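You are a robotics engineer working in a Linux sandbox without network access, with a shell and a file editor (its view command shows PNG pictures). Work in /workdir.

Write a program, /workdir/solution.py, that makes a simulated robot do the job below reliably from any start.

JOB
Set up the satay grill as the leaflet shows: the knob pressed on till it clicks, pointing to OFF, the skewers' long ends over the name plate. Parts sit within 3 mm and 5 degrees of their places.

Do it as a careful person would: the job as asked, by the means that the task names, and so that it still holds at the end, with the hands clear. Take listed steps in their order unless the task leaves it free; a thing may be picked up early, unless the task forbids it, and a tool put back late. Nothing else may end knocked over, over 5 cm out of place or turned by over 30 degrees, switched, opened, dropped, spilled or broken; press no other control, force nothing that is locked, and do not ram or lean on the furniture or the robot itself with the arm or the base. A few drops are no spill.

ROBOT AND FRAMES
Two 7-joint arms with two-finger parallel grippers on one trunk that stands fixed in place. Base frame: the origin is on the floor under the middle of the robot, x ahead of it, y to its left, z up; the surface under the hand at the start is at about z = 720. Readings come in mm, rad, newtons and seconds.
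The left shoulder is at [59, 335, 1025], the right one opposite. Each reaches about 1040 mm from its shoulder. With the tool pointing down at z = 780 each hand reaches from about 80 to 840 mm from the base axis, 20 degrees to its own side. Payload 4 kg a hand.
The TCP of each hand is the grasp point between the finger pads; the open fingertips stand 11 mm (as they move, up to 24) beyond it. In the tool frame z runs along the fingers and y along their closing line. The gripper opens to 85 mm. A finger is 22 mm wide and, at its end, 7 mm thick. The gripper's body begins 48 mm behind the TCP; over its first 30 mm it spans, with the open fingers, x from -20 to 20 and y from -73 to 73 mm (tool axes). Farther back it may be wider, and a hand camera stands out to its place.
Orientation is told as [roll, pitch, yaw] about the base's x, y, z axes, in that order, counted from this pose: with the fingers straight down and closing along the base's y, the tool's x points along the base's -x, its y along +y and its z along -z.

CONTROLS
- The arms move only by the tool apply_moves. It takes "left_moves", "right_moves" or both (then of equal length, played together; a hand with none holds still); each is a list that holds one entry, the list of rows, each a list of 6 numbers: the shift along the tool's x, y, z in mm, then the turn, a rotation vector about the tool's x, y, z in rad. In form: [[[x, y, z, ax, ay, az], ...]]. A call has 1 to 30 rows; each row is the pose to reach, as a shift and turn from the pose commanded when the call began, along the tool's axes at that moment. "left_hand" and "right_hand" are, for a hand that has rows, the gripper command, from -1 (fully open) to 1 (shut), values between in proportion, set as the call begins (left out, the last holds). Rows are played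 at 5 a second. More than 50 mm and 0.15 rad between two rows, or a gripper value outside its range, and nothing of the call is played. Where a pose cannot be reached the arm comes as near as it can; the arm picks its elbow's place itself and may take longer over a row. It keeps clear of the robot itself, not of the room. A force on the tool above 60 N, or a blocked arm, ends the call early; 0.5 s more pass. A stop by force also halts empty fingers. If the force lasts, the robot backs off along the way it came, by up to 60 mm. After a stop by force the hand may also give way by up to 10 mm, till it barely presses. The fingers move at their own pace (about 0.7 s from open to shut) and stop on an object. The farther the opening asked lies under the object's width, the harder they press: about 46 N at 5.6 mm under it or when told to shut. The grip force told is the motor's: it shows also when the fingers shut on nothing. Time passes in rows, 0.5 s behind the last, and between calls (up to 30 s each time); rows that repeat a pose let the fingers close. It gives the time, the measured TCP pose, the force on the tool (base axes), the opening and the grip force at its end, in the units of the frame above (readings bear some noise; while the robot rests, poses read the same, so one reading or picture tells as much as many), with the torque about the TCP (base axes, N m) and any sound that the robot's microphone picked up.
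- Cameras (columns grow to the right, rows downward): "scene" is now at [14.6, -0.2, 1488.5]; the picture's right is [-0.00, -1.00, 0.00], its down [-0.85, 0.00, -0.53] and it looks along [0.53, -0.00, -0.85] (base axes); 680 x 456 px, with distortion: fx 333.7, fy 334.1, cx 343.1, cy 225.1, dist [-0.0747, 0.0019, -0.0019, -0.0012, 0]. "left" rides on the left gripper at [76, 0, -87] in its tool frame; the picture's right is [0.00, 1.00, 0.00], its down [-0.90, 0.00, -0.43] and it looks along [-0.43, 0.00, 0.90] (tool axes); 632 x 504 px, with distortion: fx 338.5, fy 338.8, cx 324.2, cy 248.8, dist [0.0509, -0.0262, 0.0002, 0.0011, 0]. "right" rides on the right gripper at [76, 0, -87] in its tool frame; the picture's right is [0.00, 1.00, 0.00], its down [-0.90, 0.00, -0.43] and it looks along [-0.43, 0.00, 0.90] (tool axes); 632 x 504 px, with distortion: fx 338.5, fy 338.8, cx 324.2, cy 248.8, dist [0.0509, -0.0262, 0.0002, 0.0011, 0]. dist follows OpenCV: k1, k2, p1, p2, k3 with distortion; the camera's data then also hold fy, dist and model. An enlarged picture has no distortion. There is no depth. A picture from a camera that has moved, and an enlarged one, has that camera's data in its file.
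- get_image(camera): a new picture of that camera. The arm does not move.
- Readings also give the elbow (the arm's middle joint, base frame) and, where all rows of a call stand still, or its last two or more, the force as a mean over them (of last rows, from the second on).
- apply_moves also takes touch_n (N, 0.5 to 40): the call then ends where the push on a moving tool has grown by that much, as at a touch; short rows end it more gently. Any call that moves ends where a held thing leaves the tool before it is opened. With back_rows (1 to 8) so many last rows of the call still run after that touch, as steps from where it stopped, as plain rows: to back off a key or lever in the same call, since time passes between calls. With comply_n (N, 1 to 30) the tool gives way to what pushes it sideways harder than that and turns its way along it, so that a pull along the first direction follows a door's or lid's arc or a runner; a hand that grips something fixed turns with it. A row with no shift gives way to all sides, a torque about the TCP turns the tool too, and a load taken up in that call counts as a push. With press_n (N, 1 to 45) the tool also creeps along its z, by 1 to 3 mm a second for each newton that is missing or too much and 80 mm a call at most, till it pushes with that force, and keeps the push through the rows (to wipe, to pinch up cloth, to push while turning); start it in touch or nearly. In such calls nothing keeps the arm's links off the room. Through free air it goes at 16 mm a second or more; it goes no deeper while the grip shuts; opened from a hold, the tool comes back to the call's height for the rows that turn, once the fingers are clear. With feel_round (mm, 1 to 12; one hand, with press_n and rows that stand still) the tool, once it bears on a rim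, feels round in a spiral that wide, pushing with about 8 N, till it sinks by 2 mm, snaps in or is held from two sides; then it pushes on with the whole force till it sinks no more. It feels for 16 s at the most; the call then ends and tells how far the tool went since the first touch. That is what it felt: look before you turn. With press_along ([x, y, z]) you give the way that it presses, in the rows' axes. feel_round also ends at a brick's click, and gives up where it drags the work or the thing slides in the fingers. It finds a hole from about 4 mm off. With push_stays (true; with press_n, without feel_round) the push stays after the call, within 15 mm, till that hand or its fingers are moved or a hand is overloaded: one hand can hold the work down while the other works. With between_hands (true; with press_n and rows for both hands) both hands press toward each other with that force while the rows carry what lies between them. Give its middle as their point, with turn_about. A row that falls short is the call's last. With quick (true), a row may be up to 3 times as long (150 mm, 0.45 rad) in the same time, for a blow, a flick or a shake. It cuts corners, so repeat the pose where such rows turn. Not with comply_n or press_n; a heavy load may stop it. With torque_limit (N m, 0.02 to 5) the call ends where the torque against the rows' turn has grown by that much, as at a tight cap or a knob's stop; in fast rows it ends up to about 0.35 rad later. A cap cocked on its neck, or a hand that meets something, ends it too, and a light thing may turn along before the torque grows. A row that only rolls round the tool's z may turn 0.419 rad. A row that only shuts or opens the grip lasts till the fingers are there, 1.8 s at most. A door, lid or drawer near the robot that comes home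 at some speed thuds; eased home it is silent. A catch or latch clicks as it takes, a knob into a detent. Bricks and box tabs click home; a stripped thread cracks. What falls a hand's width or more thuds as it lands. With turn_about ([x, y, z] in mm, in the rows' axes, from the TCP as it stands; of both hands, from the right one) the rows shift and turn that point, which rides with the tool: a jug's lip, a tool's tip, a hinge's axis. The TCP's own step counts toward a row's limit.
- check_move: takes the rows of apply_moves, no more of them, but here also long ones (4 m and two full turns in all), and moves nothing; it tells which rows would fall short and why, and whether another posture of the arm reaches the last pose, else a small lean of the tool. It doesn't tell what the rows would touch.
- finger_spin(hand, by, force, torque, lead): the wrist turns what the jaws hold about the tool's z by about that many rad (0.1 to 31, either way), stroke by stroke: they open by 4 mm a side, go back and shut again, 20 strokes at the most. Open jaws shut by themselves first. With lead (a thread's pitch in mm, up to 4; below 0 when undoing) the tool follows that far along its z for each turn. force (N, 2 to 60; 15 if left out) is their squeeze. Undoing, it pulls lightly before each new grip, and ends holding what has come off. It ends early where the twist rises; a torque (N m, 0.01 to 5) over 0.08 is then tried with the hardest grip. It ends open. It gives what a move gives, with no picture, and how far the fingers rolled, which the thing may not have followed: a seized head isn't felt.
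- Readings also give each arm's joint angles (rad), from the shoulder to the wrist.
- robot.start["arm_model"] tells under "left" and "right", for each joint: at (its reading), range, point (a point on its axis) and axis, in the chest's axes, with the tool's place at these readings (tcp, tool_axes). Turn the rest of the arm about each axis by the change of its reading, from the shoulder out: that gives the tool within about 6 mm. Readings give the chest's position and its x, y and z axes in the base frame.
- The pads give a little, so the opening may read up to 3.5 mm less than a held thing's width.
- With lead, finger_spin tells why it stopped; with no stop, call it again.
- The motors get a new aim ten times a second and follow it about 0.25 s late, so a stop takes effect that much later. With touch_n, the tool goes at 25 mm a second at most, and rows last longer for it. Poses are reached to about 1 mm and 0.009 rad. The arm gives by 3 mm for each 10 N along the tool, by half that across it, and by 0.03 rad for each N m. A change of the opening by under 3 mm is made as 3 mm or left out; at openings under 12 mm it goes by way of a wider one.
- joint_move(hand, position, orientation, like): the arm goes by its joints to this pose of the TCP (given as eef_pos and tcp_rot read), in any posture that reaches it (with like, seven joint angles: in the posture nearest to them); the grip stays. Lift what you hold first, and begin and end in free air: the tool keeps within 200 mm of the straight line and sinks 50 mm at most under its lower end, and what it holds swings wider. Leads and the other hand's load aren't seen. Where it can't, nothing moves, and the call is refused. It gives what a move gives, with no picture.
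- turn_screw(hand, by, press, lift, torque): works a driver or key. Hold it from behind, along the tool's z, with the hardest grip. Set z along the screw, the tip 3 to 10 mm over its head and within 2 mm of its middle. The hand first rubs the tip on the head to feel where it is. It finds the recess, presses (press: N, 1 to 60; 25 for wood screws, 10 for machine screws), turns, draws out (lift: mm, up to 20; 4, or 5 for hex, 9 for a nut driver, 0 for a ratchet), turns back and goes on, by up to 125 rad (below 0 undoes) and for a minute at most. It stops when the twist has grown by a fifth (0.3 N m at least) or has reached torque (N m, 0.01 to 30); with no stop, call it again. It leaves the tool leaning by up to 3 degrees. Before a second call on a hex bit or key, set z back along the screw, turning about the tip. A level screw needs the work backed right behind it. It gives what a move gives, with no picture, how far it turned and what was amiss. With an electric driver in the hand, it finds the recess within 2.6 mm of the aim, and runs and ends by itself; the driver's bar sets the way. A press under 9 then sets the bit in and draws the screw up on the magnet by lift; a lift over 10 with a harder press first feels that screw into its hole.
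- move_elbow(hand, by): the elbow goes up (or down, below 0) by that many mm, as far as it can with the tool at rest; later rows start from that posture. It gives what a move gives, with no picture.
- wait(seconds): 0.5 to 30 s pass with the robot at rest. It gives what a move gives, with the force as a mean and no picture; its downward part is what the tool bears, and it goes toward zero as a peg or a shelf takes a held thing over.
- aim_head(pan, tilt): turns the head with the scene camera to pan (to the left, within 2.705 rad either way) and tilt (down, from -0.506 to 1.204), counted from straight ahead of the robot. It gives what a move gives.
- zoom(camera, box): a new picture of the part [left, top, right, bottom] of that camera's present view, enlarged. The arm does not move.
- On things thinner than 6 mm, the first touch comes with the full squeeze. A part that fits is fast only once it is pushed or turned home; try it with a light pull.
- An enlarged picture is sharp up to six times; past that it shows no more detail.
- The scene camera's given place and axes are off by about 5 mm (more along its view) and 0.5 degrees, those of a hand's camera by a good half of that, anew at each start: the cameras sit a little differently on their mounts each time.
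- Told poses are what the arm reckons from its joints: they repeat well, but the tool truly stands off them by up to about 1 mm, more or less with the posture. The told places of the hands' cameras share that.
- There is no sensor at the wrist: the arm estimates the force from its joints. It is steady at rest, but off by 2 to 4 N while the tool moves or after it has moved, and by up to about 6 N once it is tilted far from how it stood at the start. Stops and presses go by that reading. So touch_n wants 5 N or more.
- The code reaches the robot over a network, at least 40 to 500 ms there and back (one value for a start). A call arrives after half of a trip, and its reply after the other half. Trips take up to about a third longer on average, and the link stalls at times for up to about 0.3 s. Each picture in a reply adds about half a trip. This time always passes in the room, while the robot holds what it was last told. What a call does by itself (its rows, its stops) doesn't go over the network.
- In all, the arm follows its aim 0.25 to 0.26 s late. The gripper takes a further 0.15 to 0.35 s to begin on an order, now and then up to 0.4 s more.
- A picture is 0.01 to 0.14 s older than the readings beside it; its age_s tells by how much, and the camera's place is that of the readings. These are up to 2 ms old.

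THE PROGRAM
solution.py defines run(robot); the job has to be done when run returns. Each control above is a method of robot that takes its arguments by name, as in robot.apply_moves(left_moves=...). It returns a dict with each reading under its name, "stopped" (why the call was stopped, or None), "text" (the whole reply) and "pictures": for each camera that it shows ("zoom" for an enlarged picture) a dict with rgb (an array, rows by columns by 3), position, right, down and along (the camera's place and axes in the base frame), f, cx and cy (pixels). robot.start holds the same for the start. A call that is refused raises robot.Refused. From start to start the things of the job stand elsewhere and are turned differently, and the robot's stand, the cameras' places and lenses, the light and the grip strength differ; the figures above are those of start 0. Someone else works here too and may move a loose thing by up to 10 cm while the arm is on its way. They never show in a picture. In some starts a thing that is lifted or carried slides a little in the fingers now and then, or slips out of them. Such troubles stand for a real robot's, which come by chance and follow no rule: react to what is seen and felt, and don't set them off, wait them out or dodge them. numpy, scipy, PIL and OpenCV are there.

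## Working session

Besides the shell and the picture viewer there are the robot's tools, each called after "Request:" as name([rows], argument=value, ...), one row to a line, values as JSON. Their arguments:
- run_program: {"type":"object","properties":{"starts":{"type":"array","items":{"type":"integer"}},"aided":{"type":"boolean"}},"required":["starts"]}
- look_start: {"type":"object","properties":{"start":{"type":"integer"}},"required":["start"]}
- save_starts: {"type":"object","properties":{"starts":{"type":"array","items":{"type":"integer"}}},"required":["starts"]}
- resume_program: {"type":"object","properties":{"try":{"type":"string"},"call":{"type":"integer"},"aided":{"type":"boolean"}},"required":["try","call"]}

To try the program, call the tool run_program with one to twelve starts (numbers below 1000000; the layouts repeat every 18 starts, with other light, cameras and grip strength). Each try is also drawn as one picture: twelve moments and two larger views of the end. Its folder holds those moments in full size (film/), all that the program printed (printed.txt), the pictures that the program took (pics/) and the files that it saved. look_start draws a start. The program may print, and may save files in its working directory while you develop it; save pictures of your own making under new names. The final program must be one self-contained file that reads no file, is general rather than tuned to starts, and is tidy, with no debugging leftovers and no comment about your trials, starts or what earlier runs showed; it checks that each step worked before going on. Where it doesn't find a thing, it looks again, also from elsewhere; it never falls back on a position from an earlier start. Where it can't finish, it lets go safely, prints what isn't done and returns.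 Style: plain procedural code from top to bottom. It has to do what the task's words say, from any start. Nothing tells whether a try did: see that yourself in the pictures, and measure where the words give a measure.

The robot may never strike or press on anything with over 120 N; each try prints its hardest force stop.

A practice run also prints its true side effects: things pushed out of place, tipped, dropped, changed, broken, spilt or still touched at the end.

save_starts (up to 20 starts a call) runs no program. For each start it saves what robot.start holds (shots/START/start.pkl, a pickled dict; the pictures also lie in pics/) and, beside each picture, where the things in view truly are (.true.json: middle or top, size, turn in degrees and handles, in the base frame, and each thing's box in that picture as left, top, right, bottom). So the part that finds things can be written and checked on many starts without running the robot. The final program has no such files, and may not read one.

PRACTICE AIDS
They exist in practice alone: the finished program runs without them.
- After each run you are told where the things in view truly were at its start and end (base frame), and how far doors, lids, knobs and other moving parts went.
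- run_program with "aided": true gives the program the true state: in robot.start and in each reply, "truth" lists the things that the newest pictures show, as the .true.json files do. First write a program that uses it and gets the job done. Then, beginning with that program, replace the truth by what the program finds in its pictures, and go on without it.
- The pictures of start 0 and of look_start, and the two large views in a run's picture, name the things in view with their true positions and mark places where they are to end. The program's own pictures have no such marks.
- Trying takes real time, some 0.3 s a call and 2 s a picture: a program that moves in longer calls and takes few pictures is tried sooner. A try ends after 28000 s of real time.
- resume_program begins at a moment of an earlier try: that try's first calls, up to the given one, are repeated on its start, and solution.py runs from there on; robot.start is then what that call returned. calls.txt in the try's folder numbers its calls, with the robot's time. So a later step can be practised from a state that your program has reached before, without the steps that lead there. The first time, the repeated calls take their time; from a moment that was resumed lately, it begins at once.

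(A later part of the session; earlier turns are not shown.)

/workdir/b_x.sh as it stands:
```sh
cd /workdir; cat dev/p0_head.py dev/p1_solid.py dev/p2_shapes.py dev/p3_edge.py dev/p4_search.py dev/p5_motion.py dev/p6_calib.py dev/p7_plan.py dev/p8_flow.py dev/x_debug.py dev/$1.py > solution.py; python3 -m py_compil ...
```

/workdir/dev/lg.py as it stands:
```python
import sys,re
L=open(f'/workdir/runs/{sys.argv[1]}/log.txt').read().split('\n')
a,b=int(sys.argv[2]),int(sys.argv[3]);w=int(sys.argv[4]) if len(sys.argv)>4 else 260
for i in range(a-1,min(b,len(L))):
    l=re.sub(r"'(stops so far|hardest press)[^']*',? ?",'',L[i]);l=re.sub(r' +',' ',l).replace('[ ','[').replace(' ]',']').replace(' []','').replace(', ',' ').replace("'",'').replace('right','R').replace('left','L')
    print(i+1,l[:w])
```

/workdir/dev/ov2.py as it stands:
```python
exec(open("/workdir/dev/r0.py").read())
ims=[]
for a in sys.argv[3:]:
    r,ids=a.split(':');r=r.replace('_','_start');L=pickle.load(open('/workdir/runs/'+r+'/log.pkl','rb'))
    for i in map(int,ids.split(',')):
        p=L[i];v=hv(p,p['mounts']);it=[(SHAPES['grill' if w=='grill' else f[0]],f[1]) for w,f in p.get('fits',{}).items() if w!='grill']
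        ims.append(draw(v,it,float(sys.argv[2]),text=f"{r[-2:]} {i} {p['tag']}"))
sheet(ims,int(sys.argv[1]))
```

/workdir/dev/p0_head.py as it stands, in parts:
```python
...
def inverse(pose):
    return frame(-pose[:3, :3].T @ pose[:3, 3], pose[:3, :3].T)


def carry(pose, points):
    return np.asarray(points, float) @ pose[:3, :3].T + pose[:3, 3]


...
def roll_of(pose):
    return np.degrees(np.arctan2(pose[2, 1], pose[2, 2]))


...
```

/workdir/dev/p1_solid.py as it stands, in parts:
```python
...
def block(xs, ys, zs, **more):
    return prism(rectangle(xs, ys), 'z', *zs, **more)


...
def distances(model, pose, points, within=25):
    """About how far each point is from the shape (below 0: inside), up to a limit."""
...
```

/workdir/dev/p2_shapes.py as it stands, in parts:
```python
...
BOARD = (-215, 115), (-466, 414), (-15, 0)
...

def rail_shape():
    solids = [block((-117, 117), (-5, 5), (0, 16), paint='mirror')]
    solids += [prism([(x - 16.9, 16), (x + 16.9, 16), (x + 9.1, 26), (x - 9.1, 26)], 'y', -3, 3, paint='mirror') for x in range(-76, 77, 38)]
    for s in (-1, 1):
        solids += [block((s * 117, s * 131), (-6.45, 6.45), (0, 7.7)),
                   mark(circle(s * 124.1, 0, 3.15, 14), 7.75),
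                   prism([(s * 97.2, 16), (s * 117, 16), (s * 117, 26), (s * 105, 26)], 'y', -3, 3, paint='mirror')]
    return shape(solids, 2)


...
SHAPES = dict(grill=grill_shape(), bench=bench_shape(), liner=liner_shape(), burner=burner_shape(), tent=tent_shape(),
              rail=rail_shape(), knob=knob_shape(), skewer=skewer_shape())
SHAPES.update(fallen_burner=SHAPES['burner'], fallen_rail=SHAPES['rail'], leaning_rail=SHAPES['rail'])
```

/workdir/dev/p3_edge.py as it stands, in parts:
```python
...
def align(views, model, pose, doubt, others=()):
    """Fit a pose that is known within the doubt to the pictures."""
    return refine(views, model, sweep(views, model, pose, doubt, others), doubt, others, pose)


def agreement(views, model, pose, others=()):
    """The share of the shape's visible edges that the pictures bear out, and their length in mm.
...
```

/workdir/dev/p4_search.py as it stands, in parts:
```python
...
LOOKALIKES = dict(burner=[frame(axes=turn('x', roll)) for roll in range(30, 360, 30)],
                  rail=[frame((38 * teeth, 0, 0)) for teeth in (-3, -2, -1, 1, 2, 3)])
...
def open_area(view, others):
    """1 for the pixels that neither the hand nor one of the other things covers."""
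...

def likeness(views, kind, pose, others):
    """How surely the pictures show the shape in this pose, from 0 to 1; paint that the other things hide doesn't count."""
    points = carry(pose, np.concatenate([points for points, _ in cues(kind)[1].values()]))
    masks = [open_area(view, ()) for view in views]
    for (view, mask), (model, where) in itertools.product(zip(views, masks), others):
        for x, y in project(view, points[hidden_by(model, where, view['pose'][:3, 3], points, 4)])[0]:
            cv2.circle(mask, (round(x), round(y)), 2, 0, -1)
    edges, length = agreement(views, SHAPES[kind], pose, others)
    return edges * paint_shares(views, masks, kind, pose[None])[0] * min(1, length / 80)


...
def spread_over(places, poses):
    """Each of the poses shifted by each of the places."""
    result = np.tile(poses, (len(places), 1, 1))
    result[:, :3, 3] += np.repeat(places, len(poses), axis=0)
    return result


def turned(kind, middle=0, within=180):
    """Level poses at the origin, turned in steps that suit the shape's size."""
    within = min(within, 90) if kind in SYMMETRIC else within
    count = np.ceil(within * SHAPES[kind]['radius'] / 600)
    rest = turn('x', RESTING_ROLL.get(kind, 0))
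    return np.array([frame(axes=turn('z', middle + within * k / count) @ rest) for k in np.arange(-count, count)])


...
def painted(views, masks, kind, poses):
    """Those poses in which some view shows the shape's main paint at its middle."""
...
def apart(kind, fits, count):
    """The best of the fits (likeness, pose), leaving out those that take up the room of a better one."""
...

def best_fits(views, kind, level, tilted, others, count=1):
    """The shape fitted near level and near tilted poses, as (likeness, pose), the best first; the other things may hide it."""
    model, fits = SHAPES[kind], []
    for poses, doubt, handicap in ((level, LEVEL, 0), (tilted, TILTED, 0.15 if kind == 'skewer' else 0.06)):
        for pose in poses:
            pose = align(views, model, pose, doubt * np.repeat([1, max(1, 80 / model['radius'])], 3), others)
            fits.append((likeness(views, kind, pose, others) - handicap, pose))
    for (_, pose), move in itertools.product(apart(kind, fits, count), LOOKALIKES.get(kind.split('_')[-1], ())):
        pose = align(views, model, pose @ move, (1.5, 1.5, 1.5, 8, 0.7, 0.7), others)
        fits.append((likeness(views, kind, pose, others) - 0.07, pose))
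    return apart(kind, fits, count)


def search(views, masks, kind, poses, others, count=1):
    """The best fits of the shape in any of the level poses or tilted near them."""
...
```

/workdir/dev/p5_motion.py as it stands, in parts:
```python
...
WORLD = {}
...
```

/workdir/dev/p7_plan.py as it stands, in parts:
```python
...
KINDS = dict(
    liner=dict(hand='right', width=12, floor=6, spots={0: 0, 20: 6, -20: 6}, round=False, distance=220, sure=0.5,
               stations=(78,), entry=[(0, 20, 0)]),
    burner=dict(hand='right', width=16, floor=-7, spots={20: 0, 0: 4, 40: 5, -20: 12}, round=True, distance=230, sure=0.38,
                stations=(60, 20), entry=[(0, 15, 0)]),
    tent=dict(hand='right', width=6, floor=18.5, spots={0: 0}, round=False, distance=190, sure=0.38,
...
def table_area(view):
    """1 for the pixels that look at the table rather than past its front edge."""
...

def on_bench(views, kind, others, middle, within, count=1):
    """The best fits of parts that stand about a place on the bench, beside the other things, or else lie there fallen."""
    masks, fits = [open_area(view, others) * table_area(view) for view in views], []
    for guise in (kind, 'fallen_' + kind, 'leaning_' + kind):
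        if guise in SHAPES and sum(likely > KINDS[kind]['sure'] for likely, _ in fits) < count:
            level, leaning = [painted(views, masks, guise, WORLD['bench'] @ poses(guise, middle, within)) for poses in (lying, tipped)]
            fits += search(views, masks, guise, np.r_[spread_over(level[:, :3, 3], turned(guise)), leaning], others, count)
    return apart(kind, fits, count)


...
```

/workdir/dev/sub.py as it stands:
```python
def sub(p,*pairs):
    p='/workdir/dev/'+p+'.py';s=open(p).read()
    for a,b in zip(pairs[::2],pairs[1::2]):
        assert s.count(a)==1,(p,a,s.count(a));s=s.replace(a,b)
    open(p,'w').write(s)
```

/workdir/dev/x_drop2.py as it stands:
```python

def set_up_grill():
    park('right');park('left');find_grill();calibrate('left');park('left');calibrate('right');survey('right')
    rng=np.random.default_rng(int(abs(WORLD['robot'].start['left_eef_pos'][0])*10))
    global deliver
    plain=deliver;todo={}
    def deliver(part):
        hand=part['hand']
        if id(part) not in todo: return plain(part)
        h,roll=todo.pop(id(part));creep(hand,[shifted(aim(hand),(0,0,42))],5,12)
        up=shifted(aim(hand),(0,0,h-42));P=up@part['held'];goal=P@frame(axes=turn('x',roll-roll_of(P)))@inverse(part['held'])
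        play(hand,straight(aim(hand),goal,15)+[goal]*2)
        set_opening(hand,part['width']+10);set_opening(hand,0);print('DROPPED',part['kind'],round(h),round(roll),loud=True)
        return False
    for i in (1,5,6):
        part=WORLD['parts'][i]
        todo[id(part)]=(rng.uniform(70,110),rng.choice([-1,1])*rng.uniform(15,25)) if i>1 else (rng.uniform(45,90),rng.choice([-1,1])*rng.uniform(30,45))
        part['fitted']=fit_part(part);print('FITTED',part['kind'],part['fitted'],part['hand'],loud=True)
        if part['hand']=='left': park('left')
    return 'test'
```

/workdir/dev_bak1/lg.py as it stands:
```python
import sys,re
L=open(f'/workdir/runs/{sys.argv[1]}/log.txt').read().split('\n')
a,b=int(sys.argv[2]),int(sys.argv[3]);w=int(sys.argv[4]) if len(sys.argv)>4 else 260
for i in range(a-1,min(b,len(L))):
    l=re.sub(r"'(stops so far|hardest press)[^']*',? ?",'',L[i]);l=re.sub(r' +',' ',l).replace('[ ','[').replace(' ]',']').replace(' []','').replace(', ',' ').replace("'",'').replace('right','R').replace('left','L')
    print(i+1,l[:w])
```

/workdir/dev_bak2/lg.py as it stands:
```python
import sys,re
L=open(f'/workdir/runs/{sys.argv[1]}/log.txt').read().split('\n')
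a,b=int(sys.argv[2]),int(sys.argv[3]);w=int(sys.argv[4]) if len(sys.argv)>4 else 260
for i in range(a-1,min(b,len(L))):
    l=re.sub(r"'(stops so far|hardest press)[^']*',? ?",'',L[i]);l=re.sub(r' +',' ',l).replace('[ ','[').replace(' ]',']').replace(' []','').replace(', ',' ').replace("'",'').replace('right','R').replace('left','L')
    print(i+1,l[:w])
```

```bash
cd /workdir; cat dev/sub.py; cat dev/r1.py; cat dev/r8.py | head -20; cat dev/s6.py; cat dev/s1.py | head -30; diff <(cat dev_bak2/p4_search.py) dev/p4_search.py | head -120
```

```text
def sub(p,*pairs):
    p='/workdir/dev/'+p+'.py';s=open(p).read()
    for a,b in zip(pairs[::2],pairs[1::2]):
        assert s.count(a)==1,(p,a,s.count(a));s=s.replace(a,b)
    open(p,'w').write(s)
exec(open('/workdir/dev/s1.py').read().split("if __name__")[0]);load('p6_calib','p7_plan')
def note(*a): pass
def world(p):
    WORLD.update(grill=p['grill'],bench=p['grill'],parts=[dict(q,model=SHAPES[q['kind']]) for q in p['parts']])
if __name__=='__main__':
  for d in sorted(glob.glob('/workdir/runs/014_start*'))+sorted(glob.glob('/workdir/runs/013_start*')):
    L=pickle.load(open(d+'/log.pkl','rb'))
    for i,p in enumerate(L):
        if p['tag'] in('drop burner',) or (p['tag'].startswith(' burner found') and '013' in d):
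            world(p);part=WORLD['parts'][1];v=hv(p,p['mounts']);o=things(part);m=SHAPES['burner']
            P=p['fits']['found'][1] if 'fits' in p else align([v],m,part['pose'],TILTED,o)
            out=[]
            for r in range(-150,181,30):
                Q=P@frame(axes=turn('x',r));Q=align([v],m,Q,(1,1,1,8,.5,.5),o);a,n=agreement([v],m,Q,o)
                out.append((a,n,np.degrees(np.arctan2(Q[2,1],Q[2,2]))))
            out=np.array(out);print(d[-11:],i,' '.join(f'{100*a:.0f}' for a in out[:,0]),'|',out[out[:,0].argmax(),2].round(),out[((out[:,0]-.3)*out[:,1]).argmax(),2].round(), out[5,1].round(),out[-1,1].round())
exec(open("/workdir/dev/r0.py").read())
CASES=[('015_start45',(34,35,36,37),6,(458,-31,740),-90,-101),('015_start48',(37,38,39,40),6,(556,20,740),-86,-101),('015_start47',(26,27,32,35),6,(418,19,749),-91,35),('013_start45',(53,54,55),6,(403,-31,740),-90,101),('014_start46',(19,20),6,(500,-81,740),-91,101)]
def true_pose(c,yaw,roll): return frame(c,turn('z',yaw)@turn('x',roll))@frame((0,0,-13))
if __name__=='__main__':
  for r,ids,k,c,yaw,roll in CASES:
    L=pickle.load(open(f'/workdir/runs/{r}/log.pkl','rb'))
    for i in ids:
        p=L[i];world(p);v=hv(p,p['mounts']);m=SHAPES['rail'];P=true_pose(c,yaw,roll)
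        o=[t for t in things() if not(t[0] is m and np.linalg.norm(t[1][:3,3]-P[:3,3])<16)][:1]
        P=align([v],m,P,(1,1,1,6,.3,.5),o);pts=carry(P,cues('rail')[1]['steel'][0]);u,d=project(v,pts);ok=in_picture(v,u,d)
        t=sample(v['tones'],u[ok][:,None])[:,0] if ok.any() else np.zeros((1,3))
        b=project(v,carry(WORLD['grill'],[(-140,y,0) for y in(-20,30,80)]))[0];tb=sample(v['tones'],b[:,None])[:,0]
        print(r[-7:],i,'agree',np.round(agreement([v],m,P,o),2),'like',round(likeness([v],'rail',P,o),2),'roll',round(roll_of(P)),'tone',np.median(t,0),'hi',np.percentile(t,85,0)[1:],'board',np.median(tb,0))
exec(open('/workdir/dev/s1.py').read().split("if __name__")[0]);load('p6_calib','p7_plan')
def note(what,part,*a):
    if what=='spot': print('  spot',round(a[0],2),end='')
import resource
for d in sorted(glob.glob('/workdir/runs/010_start*'))[int(sys.argv[1])::2]:
    L=pickle.load(open(d+'/log.pkl','rb'));G=L[20]['grill'];M=L[20]['mounts'];P=L[20]['parts'];print(d[-8:],end='')
    t=time.time();g=spot_grill(make_view(L[0]),(650,0,735),360);print('',difference(g,G)[:3].round(0),round(time.time()-t,1),end='')
    for i in(6,5,13,12):
        q=spot_grill(hv(L[i],{}),g[:3,3],120);print('',None if q is None else difference(q,G)[:2].round(0),end='')
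    print();WORLD.update(grill=G,bench=G,parts=[]);known=[(SHAPES['grill'],G)]
    R=[hv(L[i],M) for i in(17,18,19)];Lf=[hv(L[i],M) for i in(10,11)];out=[];t=time.time()
    for kind,n in(('skewer',6),('liner',1),('burner',1),('tent',3),('rail',2),('knob',1)):
        r=on_bench(Lf if kind=='skewer' else R,kind,known,(0,0,0),520,n)
        for s,p in r:
            e=min((difference(p,q['pose']@frame(axes=turn('z',a))) for q in P if q['kind']==kind for a in((0,180) if kind in SYMMETRIC else(0,))),key=lambda e:np.linalg.norm(e*(1,1,1,20,20,20)))
            out.append(f"{kind[0]}{s:.2f}:{np.linalg.norm(e[:3]):.0f}/{np.degrees(np.linalg.norm(e[3:])):.0f}")
        known+=[(SHAPES[kind],p) for s,p in r[:n]]
    print('   ',*out,round(time.time()-t),'s',resource.getrusage(0).ru_maxrss//1000,'MB')
exec(open('/workdir/dev/util.py').read());load('p0_head','p1_solid','p2_shapes','p3_edge','p4_search','p5_motion')
import glob
np.set_printoptions(suppress=True,linewidth=200,precision=2)
def hv(p,M):
    c=p['cam'];v=make_view(p,M.get(c))
    if c!='scene': v['tool']=toolpose(p['st'],c);v['blockers']=[(gripper(p['st'][c+'_grip_width']),v['tool'])]
    return v
if __name__=='__main__':
    L=pickle.load(open('/workdir/runs/010_start0/log.pkl','rb'));M=L[20]['mounts'];ims=[]
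    for i in(0,17,10):
        v=hv(L[i],M)
        for ps in(('steel','black','white'),('red','brass','meat')): ims.append((np.dstack([paint_map(v,p) for p in ps])*255).astype(np.uint8))
        e=edge_map(v,2);ims.append((np.dstack([e*.5+.5,np.linalg.norm(e,axis=-1)])*255*open_area(v,[])[...,None]).astype(np.uint8))
    sheet([cv2.resize(i,None,fx=.75,fy=.75) for i in ims],3)
8c8,9
<               meat=((5.1, 0.9, -0.18), (0.65, 0.3, 0.25)), bamboo=((5.3, 0.35, -0.35), (0.6, 0.28, 0.25)))
---
>               meat=((5.1, 0.9, -0.18), (0.65, 0.3, 0.25)), bamboo=((5.3, 0.35, -0.35), (0.6, 0.28, 0.25)),
>               mirror=((4.9, 0.17, 0.12), (1.15, 0.48, 0.25)))
10c11,15
< RESTING_HEIGHT = dict(burner=24, skewer=9)
---
> RESTING_HEIGHT = dict(burner=24, skewer=9, fallen_burner=9.5, fallen_rail=6.3, leaning_rail=4.5)
> RESTING_ROLL = dict(fallen_burner=90, fallen_rail=101, leaning_rail=45)
> # Moves that leave a shape looking much the same: any roll of the tube, a shift of the rail by whole teeth.
> LOOKALIKES = dict(burner=[frame(axes=turn('x', roll)) for roll in range(30, 360, 30)],
>                   rail=[frame((38 * teeth, 0, 0)) for teeth in (-3, -2, -1, 1, 2, 3)])
18c23
<     model, choice = SHAPES[kind], np.random.default_rng(1).choice
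---
>     model, choice, rest = SHAPES[kind], np.random.default_rng(1).choice, frame(axes=turn('x', RESTING_ROLL.get(kind, 0)))
20,21c25,26
<     index = outline_points(above, model, np.eye(4))
<     weights = np.cumsum(shares(model['length'][index], unit(model['along'][index, :2])))
---
>     index = outline_points(above, model, rest)
>     weights = np.cumsum(shares(model['length'][index], unit(carry(rest, model['along'][index])[:, :2])))
134c139,144
<     """How surely the pictures show the shape in this pose, from 0 to 1."""
---
>     """How surely the pictures show the shape in this pose, from 0 to 1; paint that the other things hide doesn't count."""
>     points = carry(pose, np.concatenate([points for points, _ in cues(kind)[1].values()]))
>     masks = [open_area(view, ()) for view in views]
>     for (view, mask), (model, where) in itertools.product(zip(views, masks), others):
>         for x, y in project(view, points[hidden_by(model, where, view['pose'][:3, 3], points, 4)])[0]:
>             cv2.circle(mask, (round(x), round(y)), 2, 0, -1)
136,137c146
<     paint = paint_shares(views, [open_area(view, ()) for view in views], kind, pose[None])[0]
<     return edges * paint * min(1, length / 80)
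---
>     return edges * paint_shares(views, masks, kind, pose[None])[0] * min(1, length / 80)
157c166,167
<     return np.array([frame(axes=turn('z', middle + within * k / count)) for k in np.arange(-count, count)])
---
>     rest = turn('x', RESTING_ROLL.get(kind, 0))
>     return np.array([frame(axes=turn('z', middle + within * k / count) @ rest) for k in np.arange(-count, count)])
166c176,177
<     return spread_over(places[np.isfinite(places[:, 2])], [frame((0, 0, RESTING_HEIGHT.get(kind, 0)))])
---
>     places = places[np.isfinite(places[:, 2]) & ((places[:, 0] < LEAFLET[0]) | (places[:, 1] > LEAFLET[1]))]
>     return spread_over(places, [frame((0, 0, RESTING_HEIGHT.get(kind, 0)))])
194a206,214
> def apart(kind, fits, count):
>     """The best of the fits (likeness, pose), leaving out those that take up the room of a better one."""
>     model, result = SHAPES[kind], []
>     for score, pose in sorted(fits, key=lambda fit: -fit[0]):
>         if all(clearance(model, pose, [(model, better)]) > -1 and np.linalg.norm(pose[:3, 3] - better[:3, 3]) > 12 for _, better in result):
>             result.append((score, pose))
>     return result[:count]
> 
> 
197c217
<     model, fits, result = SHAPES[kind], [], []
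---
>     model, fits = SHAPES[kind], []
202,205c222,225
<     for score, pose in sorted(fits, key=lambda fit: -fit[0]):
<         if all(clearance(model, pose, [(model, better)]) > -1 and np.linalg.norm(pose[:3, 3] - better[:3, 3]) > 12 for _, better in result):
<             result.append((score, pose))
<     return result[:count]
---
>     for (_, pose), move in itertools.product(apart(kind, fits, count), LOOKALIKES.get(kind.split('_')[-1], ())):
>         pose = align(views, model, pose @ move, (1.5, 1.5, 1.5, 8, 0.7, 0.7), others)
>         fits.append((likeness(views, kind, pose, others) - 0.07, pose))
>     return apart(kind, fits, count)
```

```bash
cd /workdir; export OMP_NUM_THREADS=1 OPENBLAS_NUM_THREADS=1; cat > /tmp/e.py <<'EOF'
exec(open('dev/sub.py').read())
sub('p2_shapes',
"def rail_shape():\n    solids = [block((-117, 117), (-5, 5), (0, 16), paint='mirror')]",
"def rail_shape(paint):\n    solids = [block((-117, 117), (-5, 5), (0, 16), paint=paint)]",
"'y', -3, 3, paint='mirror') for x in range", "'y', -3, 3, paint=paint) for x in range",
"(s * 105, 26)], 'y', -3, 3, paint='mirror')]", "(s * 105, 26)], 'y', -3, 3, paint=paint)]",
"rail=rail_shape(), knob", "rail=rail_shape('steel'), knob",
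"SHAPES.update(fallen_burner=SHAPES['burner'], fallen_rail=SHAPES['rail'], leaning_rail=SHAPES['rail'])",
"# A rail on its side mirrors the wood and the red console in its flank.\nSHAPES.update(fallen_burner=SHAPES['burner'], fallen_rail=rail_shape('mirror'), leaning_rail=rail_shape('mirror'))")
sub('p4_search',
'''def likeness(views, kind, pose, others):
    """How surely the pictures show the shape in this pose, from 0 to 1; paint that the other things hide doesn't count."""
''','''def likeness(views, kind, pose, others):
    """How surely the pictures show the shape in this pose, from 0 to 1; paint that the other things hide doesn't count."""
    if kind.endswith('rail'):
        kind = 'fallen_rail' if abs(roll_of(pose)) > 25 else 'rail'
''',
'''    for (_, pose), move in itertools.product(apart(kind, fits, count), LOOKALIKES.get(kind.split('_')[-1], ())):
        pose = align(views, model, pose @ move, (1.5, 1.5, 1.5, 8, 0.7, 0.7), others)
        fits.append((likeness(views, kind, pose, others) - 0.07, pose))
    return apart(kind, fits, count)
''','''    return apart(kind, [best_lookalike(views, kind, fit, others) for fit in apart(kind, fits, count)], count)
''',
'''def best_fits(views''','''def best_lookalike(views, kind, fit, others):
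    """The fit, or else a pose that looks much the same but explains clearly more of the pictures' edges."""
    def evidence(pose):
        share, length = agreement(views, SHAPES[kind], pose, others)
        return (share - 0.25) * length

    moves = LOOKALIKES.get(kind.split('_')[-1], ())
    rivals = [align(views, SHAPES[kind], fit[1] @ move, (1.5, 1.5, 1.5, 8, 0.7, 0.7), others) for move in moves]
    rival = max(rivals, key=evidence, default=fit[1])
    return (likeness(views, kind, rival, others), rival) if evidence(rival) > 1.15 * max(evidence(fit[1]), 0) + 10 else fit


def best_fits(views''')
sub('p7_plan',
'''def on_bench(views, kind, others, middle, within, count=1):
    """The best fits of parts that stand about a place on the bench, beside the other things, or else lie there fallen."""
    masks, fits = [open_area(view, others) * table_area(view) for view in views], []
    for guise in (kind, 'fallen_' + kind, 'leaning_' + kind):
        if guise in SHAPES and sum(likely > KINDS[kind]['sure'] for likely, _ in fits) < count:
            level, leaning = [painted(views, masks, guise, WORLD['bench'] @ poses(guise, middle, within)) for poses in (lying, tipped)]
            fits += search(views, masks, guise, np.r_[spread_over(level[:, :3, 3], turned(guise)), leaning], others, count)
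    return apart(kind, fits, count)
''','''def plausible(kind, pose):
    """Whether the part can lie so: not sunk into the bench, and on the board if it has rolled over."""
    middle = carry(inverse(WORLD['bench']) @ pose, SHAPES[kind]['box'].mean(0))
    on_board = all(low < at < high for at, (low, high) in zip(middle[:2], BOARD))
    return (on_board or abs(roll_of(pose)) < 25) and distances(SHAPES['bench'], WORLD['bench'], carry(pose, SHAPES[kind]['hull'])).min() > -7


def on_bench(views, kind, others, middle, within, count=1):
    """The best fits of parts that stand about a place on the bench, beside the other things, or else lie there fallen."""
    masks, fits = [open_area(view, others) * table_area(view) for view in views], []
    for guise in (kind, 'fallen_' + kind, 'leaning_' + kind):
        if guise in SHAPES and sum(likely > KINDS[kind]['sure'] for likely, _ in fits) < count:
            level, leaning = [painted(views, masks, guise, WORLD['bench'] @ poses(guise, middle, within)) for poses in (lying, tipped)]
            poses = spread_over(level[:, :3, 3], turned(guise))
            poses = np.r_[poses, leaning] if guise == kind else poses[poses[:, 2, 3] > WORLD['bench'][2, 3]]
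            fits += [fit for fit in search(views, masks, guise, poses, others, count) if plausible(kind, fit[1])]
    return apart(kind, fits, count)
''')
EOF
python3 /tmp/e.py; (python3 dev/r2.py 0 > /tmp/a.txt &  python3 dev/r2.py 1 > /tmp/b.txt; wait); cat /tmp/a.txt /tmp/b.txt
```

```text
start45 34 0.42 off [-0. -1.  1.] yaw 90 roll 101 4.3
start45 35 0.11 off [ 24.  53. 103.] yaw -90 roll -0 6.3
start45 36 0.12 off [-133.  141.    7.] yaw 89 roll 45 6.4
start45 37 0.45 off [ 0. -1.  0.] yaw 90 roll 101 3.6
start47 26 0.47 off [58.  1. -1.] yaw -90 roll -0 2.4
start47 27 0.46 off [57.  1. -1.] yaw -90 roll -0 1.9
start47 32 0.53 off [-1. -1. -0.] yaw -91 roll 45 5.0
start47 35 0.50 off [-1. -1. -1.] yaw -91 roll 45 5.2
start46 19 0.52 off [-1.  2.  1.] yaw -91 roll 98 3.6
start46 20 0.46 off [-1.  2.  1.] yaw -91 roll 97 3.4
start47 19 0.12 off [ 43.  36. 103.] yaw -81 roll -0 8.8
start47 20 0.26 off [-134.  130.    7.] yaw -89 roll 45 6.8
start48 29 0.63 off [ 2. -0. -0.] yaw -90 roll -69 2.9
start48 30 0.54 off [ 1. -0. -0.] yaw -90 roll -66 3.3
start48 37 0.35 off [-1.  1.  0.] yaw 94 roll 101 3.7
start48 38 0.50 off [-1. -0.  0.] yaw 94 roll 101 3.5
start48 39 0.11 off [-133.   24.    6.] yaw 90 roll 45 6.2
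start48 40 0.55 off [-1. -0. -0.] yaw 94 roll 101 3.7
start45 53 0.50 off [ 0. -1.  0.] yaw -90 roll 101 5.3
start45 54 0.49 off [-0. -0.  0.] yaw -90 roll 101 3.6
start45 55 0.48 off [ 0. -1.  1.] yaw -90 roll 101 3.6
start48 13 0.60 off [-1. -0.  0.] yaw -91 roll 101 3.4
start48 14 0.56 off [-1. -0.  0.] yaw -91 roll 101 3.6
start49 19 0.09 off [ 39.  35. 103.] yaw -78 roll -0 8.2
start49 20 0.22 off [-135.   -1.    7.] yaw -91 roll 45 8.3
start46 16 0.47 off [-26.   2.  -5.] yaw -89 roll -119 5.7
start46 17 0.36 off [-17.  25.  10.] yaw 90 roll 67 9.0
```

```bash
cd /workdir; export OMP_NUM_THREADS=1 OPENBLAS_NUM_THREADS=1; python3 dev/ov2.py 3 0.62 014_47:19,20 014_49:19,20 015_46:16,17; python3 dev/lg.py 015_start46 0 400 110 | grep -v '^   \[' | sed -n 22,50p
```

```text
21  sight #6 [0.66 5326.58] [634.4 -105. 737.8] yaw -0.16 tilt 0.1
22  [58.4] R n=11 {R_hand: -1.0} pos [634.4 -135.1 981.0] rot [0.0 0.002 -1.576] F [0.5 -1.1 -0.5] w 85.3 0.1 elb
23  sight #7 [0.63 4878.3] [635. -104.3 737.6] yaw -0.10 tilt 0.2
24  [63.3] R n=16 {R_hand: -1.0} pos [642.7 -264.0 981.5] rot [-0.002 0.002 3.14] F [0.6 0.8 -0.8] w 85.3 0.0 elb
25  sight #8 [0.6 4954.78] [634.2 -104.6 736.6] yaw -0.09 tilt 0.3
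26  [66.9] R n=9 {R_hand: -1.0} pos [565.7 -63.5 985.5] rot [-0.005 0.434 3.138] F [0.1 -2.4 0.8] w 85.3 0.0 elb 
27  sight #9 [0.62 5765.41] [633.3 -104.8 737.6] yaw -0.18 tilt 0.1
28  [69.7] joint_move R [567.8 -68.4 985.7] [567.7 -68.9 985.8] like [1.07 0.5 0.72 1.6 -0.19 0.78 -0.43] [1.05 0
29  [71.2] joint_move R [573.3 -77.1 985.3] [573.5 -77.4 985.3] like [0.91 0.48 0.52 1.56 -0.08 0.81 -0.62] [0.9 
30  [72.9] joint_move R [584.3 -94.5 984.5] [584.2 -94.5 984.8] like [0.68 0.49 0.28 1.47 0.01 0.91 -0.89] [0.68 
31  [74.5] joint_move R [595.4 -112. 983.8] [595.1 -111.5 983.7] like [0.54 0.53 0.16 1.38 0.02 1.01 -1.11] [0.54
32  [76.3] joint_move R [612. -138.1 982.7] [611.9 -138.1 982.7] like [0.41 0.61 0.09 1.23 -0. 1.18 -1.41] [0.41 
33  [77.9] joint_move R [623. -155.6 982.] [623.3 -156.2 982.1] like [0.34 0.67 0.06 1.11 -0.02 1.3 -1.61] [0.35 
34  [79.7] joint_move R [634.1 -173. 981.2] [634.2 -173.3 981.1] like [0.28 0.74 0.03 0.97 -0.02 1.43 -1.83] [0.2
35  [80.8] joint_move R [634.1 -173. 981.2] [634.2 -173.2 980.8] like [0.26 0.74 0. 0.97 -0. 1.43 -1.84] [0.27 0.
36  [82.4] R n=4 {R_hand: -1.0} pos [634.2 -172.5 981.3] rot [0.0 0.005 1.569] F [-0.3 0.4 -0.5] w 85.3 0.1 elb -
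37  sight #10 [0.67 5322.62] [633.9 -103.9 738.2] yaw -0.17 tilt 0.2
38  cal #10 R [634.5 -104. 735.] yaw -0.20 tilt 0.0 [0.05 -0.62 2.46] [0.09 -0.11 0.03]
39  [87.4] R n=16 {R_hand: -1.0} pos [440.4 -103.3 1025.8] rot [0.005 0.347 3.142] F [1.1 0.2 -1.6] w 85.3 0.0 el
40  [91.2] R n=12 {R_hand: -1.0} pos [439.5 -422.8 1026.5] rot [0.005 0.347 3.142] F [0.0 1.4 0.4] w 85.3 0.0 elb
41  [95.3] R n=14 {R_hand: -1.0} pos [512.1 -419.7 1027.0] rot [-0.002 0.356 1.918] F [-1.1 0.5 0.0] w 85.3 0.0 e
42  survey #13 liner 0.74 [-49.5 -420.7 3.7] yaw -0.24 tilt 2.6 est-truth [-1.3 0.8 3.7] truth [585.0 -525.0 744.
43  survey #13 burner 0.37 [-195.8 34.4 24.] yaw -89.64 tilt 0.0 est-truth [-0.2 0.5 0.] truth [439.0 -70.0 756.0
44  survey #13 tent 0.59 [-167.9 -308.2 1.1] yaw -62.41 tilt 0.1 est-truth [-0.4 0.4 0.8] truth [466.0 -412.0 751
45  survey #13 tent 0.58 [60.6 -297.1 0.6] yaw -0.13 tilt 0.1 est-truth [-0.9 -0.4 0.3] truth [695.0 -401.0 751.0
46  survey #13 tent 0.57 [-49.4 -297.2 1.] yaw 0.05 tilt 0.1 est-truth [-0.9 -0. 0.8] truth [585.0 -401.0 751.0] 
47  survey #13 rail 0.5 [-108.2 23.9 -0.2] yaw -89.79 tilt 0.1 est-truth [0.4 0.2 -0.2] truth [526.0 -80.0 748.0]
48  survey #13 rail 0.45 [-151.3 23.9 -0.1] yaw -90.05 tilt 0.1 est-truth [0.3 0.4 -0.1] truth [483.0 -80.0 748.0
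49  survey #13 knob 0.48 [-189. -150.1 -0.] yaw 152.25 tilt 0.1 est-truth [0. 0.5 -0.] truth [445.0 -254.0 749.0]
```

View /workdir/pics/m.png

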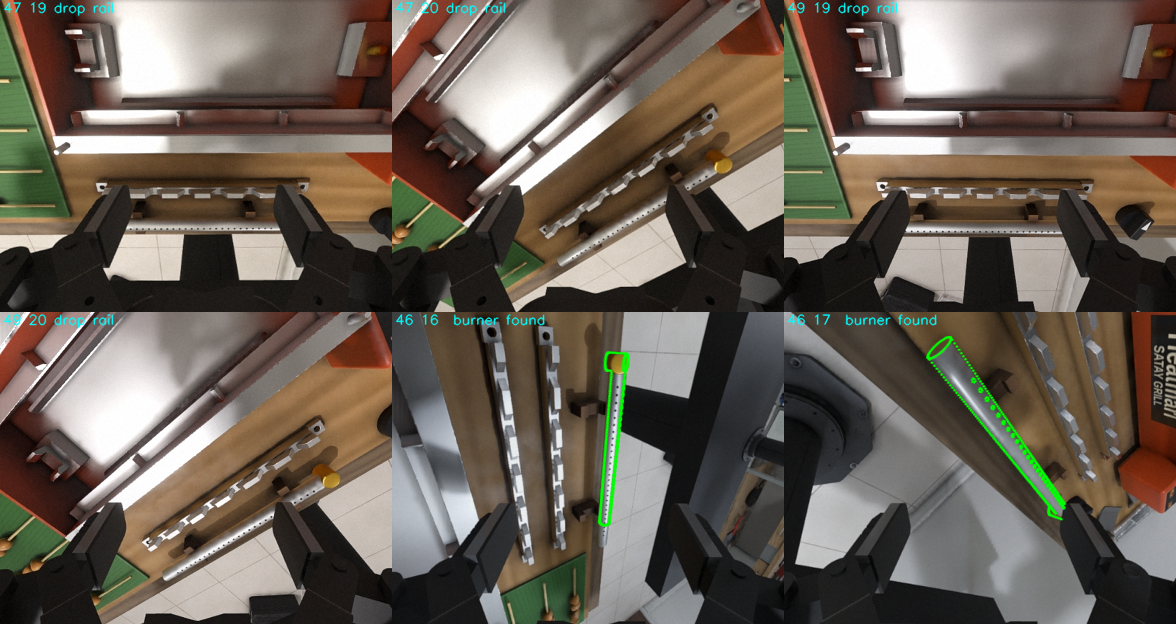

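```bash
cd /workdir; export OMP_NUM_THREADS=1 OPENBLAS_NUM_THREADS=1; cat > /tmp/e.py <<'EOF'
exec(open('dev/sub.py').read())
sub('p7_plan',
'''            fits += [fit for fit in search(views, masks, guise, poses, others, count) if plausible(kind, fit[1])]
''','''            fits += [(likely, pose) for likely, pose in search(views, masks, guise, poses, others, count)
                     if plausible(kind, pose) and (abs(roll_of(pose)) < 25 or likely > 0.85 * KINDS[kind]['sure'])]
''')
EOF
python3 /tmp/e.py; sed -i 's/WORLD.update(grill=G,bench=G,parts=\[\])/WORLD.update(grill=G,bench=G,parts=[],waiting=[])/' dev/s6.py; (python3 dev/s6.py 0 > /tmp/a.txt &  python3 dev/s6.py 1 > /tmp/b.txt; wait); cat /tmp/a.txt /tmp/b.txt
```

```text
0_start0  spot 0.45 [16. -2. -0.] 3.8  spot 0.53 [-1. -1.]  spot 0.24 [-1.  1.]  spot 0.56 [ 1. -1.]  spot 0.53 [ 2. -0.]
    s0.85:2/0 s0.85:2/0 s0.84:2/0 s0.82:2/0 s0.77:1/0 s0.69:3/0 l0.85:2/0 b0.35:1/0 t0.63:1/0 t0.56:0/0 t0.54:2/7 r0.49:1/0 r0.45:1/0 k0.53:12/56 45 s 340 MB
_start14  spot 0.45 [-3.  2. -0.] 3.7  spot 0.5 [ 3. -3.]  spot 0.2 [-0. -2.]  spot 0.45 [1. 2.]  spot 0.42 [-0.  1.]
    s0.82:1/0 s0.81:1/0 s0.79:1/0 s0.70:1/0 s0.64:1/0 s0.63:3/0 l0.56:3/2 b0.37:1/1 t0.69:1/0 t0.64:1/0 t0.53:1/0 r0.41:1/0 r0.40:1/0 k0.41:1/3 41 s 377 MB
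_start22  spot 0.47 [ 5. -1.  0.] 3.0  spot 0.54 [ 3. -2.]  spot 0.23 [ 1. -4.]  spot 0.48 [1. 1.]  spot 0.46 [-0.  0.]
    s0.85:1/0 s0.85:1/0 s0.81:1/0 s0.79:1/0 s0.74:1/0 s0.74:1/0 l0.83:1/0 b0.45:1/0 t0.72:1/0 t0.66:1/0 t0.56:1/0 r0.47:1/0 r0.44:1/0 k0.54:1/0 34 s 377 MB
0_start6  spot 0.38 [-10.  -0.  -0.] 2.8  spot 0.42 [1. 1.]  spot 0.2 [2. 1.]  spot 0.54 [-4. -2.]  spot 0.56 [-2. -5.]
    s0.71:1/0 s0.69:1/0 s0.68:1/0 s0.67:1/0 s0.64:1/0 s0.61:1/0 l0.86:1/0 b0.45:2/0 t0.73:1/0 t0.63:1/1 t0.54:1/0 r0.45:1/0 r0.42:1/0 k0.53:1/1 31 s 377 MB
_start13  spot 0.43 [-2. -4. -0.] 3.8  spot 0.49 [-2.  0.]  spot 0.25 [-0.  3.]  spot 0.42 [-2.  2.]  spot 0.45 [-3. -2.]
    s0.79:1/0 s0.76:0/0 s0.76:0/0 s0.74:1/0 s0.70:1/0 s0.62:5/0 l0.81:2/1 b0.40:1/0 t0.65:1/0 t0.61:1/0 t0.56:1/0 r0.38:1/0 r0.37:1/0 k0.47:1/1 37 s 324 MB
_start17  spot 0.34 [-7. 11. -1.] 3.3  spot 0.44 [2. 0.]  spot 0.19 None  spot 0.47 [ 2. -0.]  spot 0.47 [1. 3.]
    s0.66:2/0 s0.64:2/0 s0.64:1/0 s0.62:2/0 s0.61:2/0 s0.60:2/0 l0.82:2/0 b0.43:1/0 t0.73:1/0 t0.73:1/0 t0.60:1/0 r0.44:1/0 r0.43:1/0 k0.46:2/1 34 s 370 MB
_start26  spot 0.41 [-7. -1. -1.] 2.8  spot 0.5 [-1. -3.]  spot 0.21 [-2. -1.]  spot 0.47 [ 0. -0.]  spot 0.45 [-0. -1.]
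    s0.81:2/0 s0.79:2/0 s0.79:2/0 s0.78:2/0 s0.74:2/0 s0.72:2/0 l0.80:3/0 b0.33:2/1 t0.68:2/0 t0.65:2/0 t0.52:2/0 r0.44:1/0 r0.41:1/0 k0.47:1/0 48 s 394 MB
0_start7  spot 0.42 [-13.  -3.  -0.] 2.8  spot 0.54 [3. 1.]  spot 0.23 [ 3. -1.]  spot 0.49 [-2.  1.]  spot 0.51 [-2. -1.]
    s0.86:1/0 s0.84:1/0 s0.84:1/0 s0.79:1/0 s0.76:1/0 s0.75:1/0 l0.82:2/0 b0.46:1/0 t0.71:1/0 t0.66:1/0 t0.55:1/0 r0.47:1/0 r0.43:1/0 k0.43:12/52 31 s 394 MB
```

```bash
cd /workdir; sed -i 's/else (rng.uniform(45,90),rng.choice(\[-1,1\])\*rng.uniform(30,45))/else (rng.uniform(45,100),rng.choice([-1,1])*rng.uniform(0,6))/' dev/x_drop2.py; grep -n "todo\[id" dev/x_drop2.py; sh b_x.sh x_drop2
```

```text
17:        todo[id(part)]=(rng.uniform(70,110),rng.choice([-1,1])*rng.uniform(15,25)) if i>1 else (rng.uniform(45,100),rng.choice([-1,1])*rng.uniform(0,6))
```

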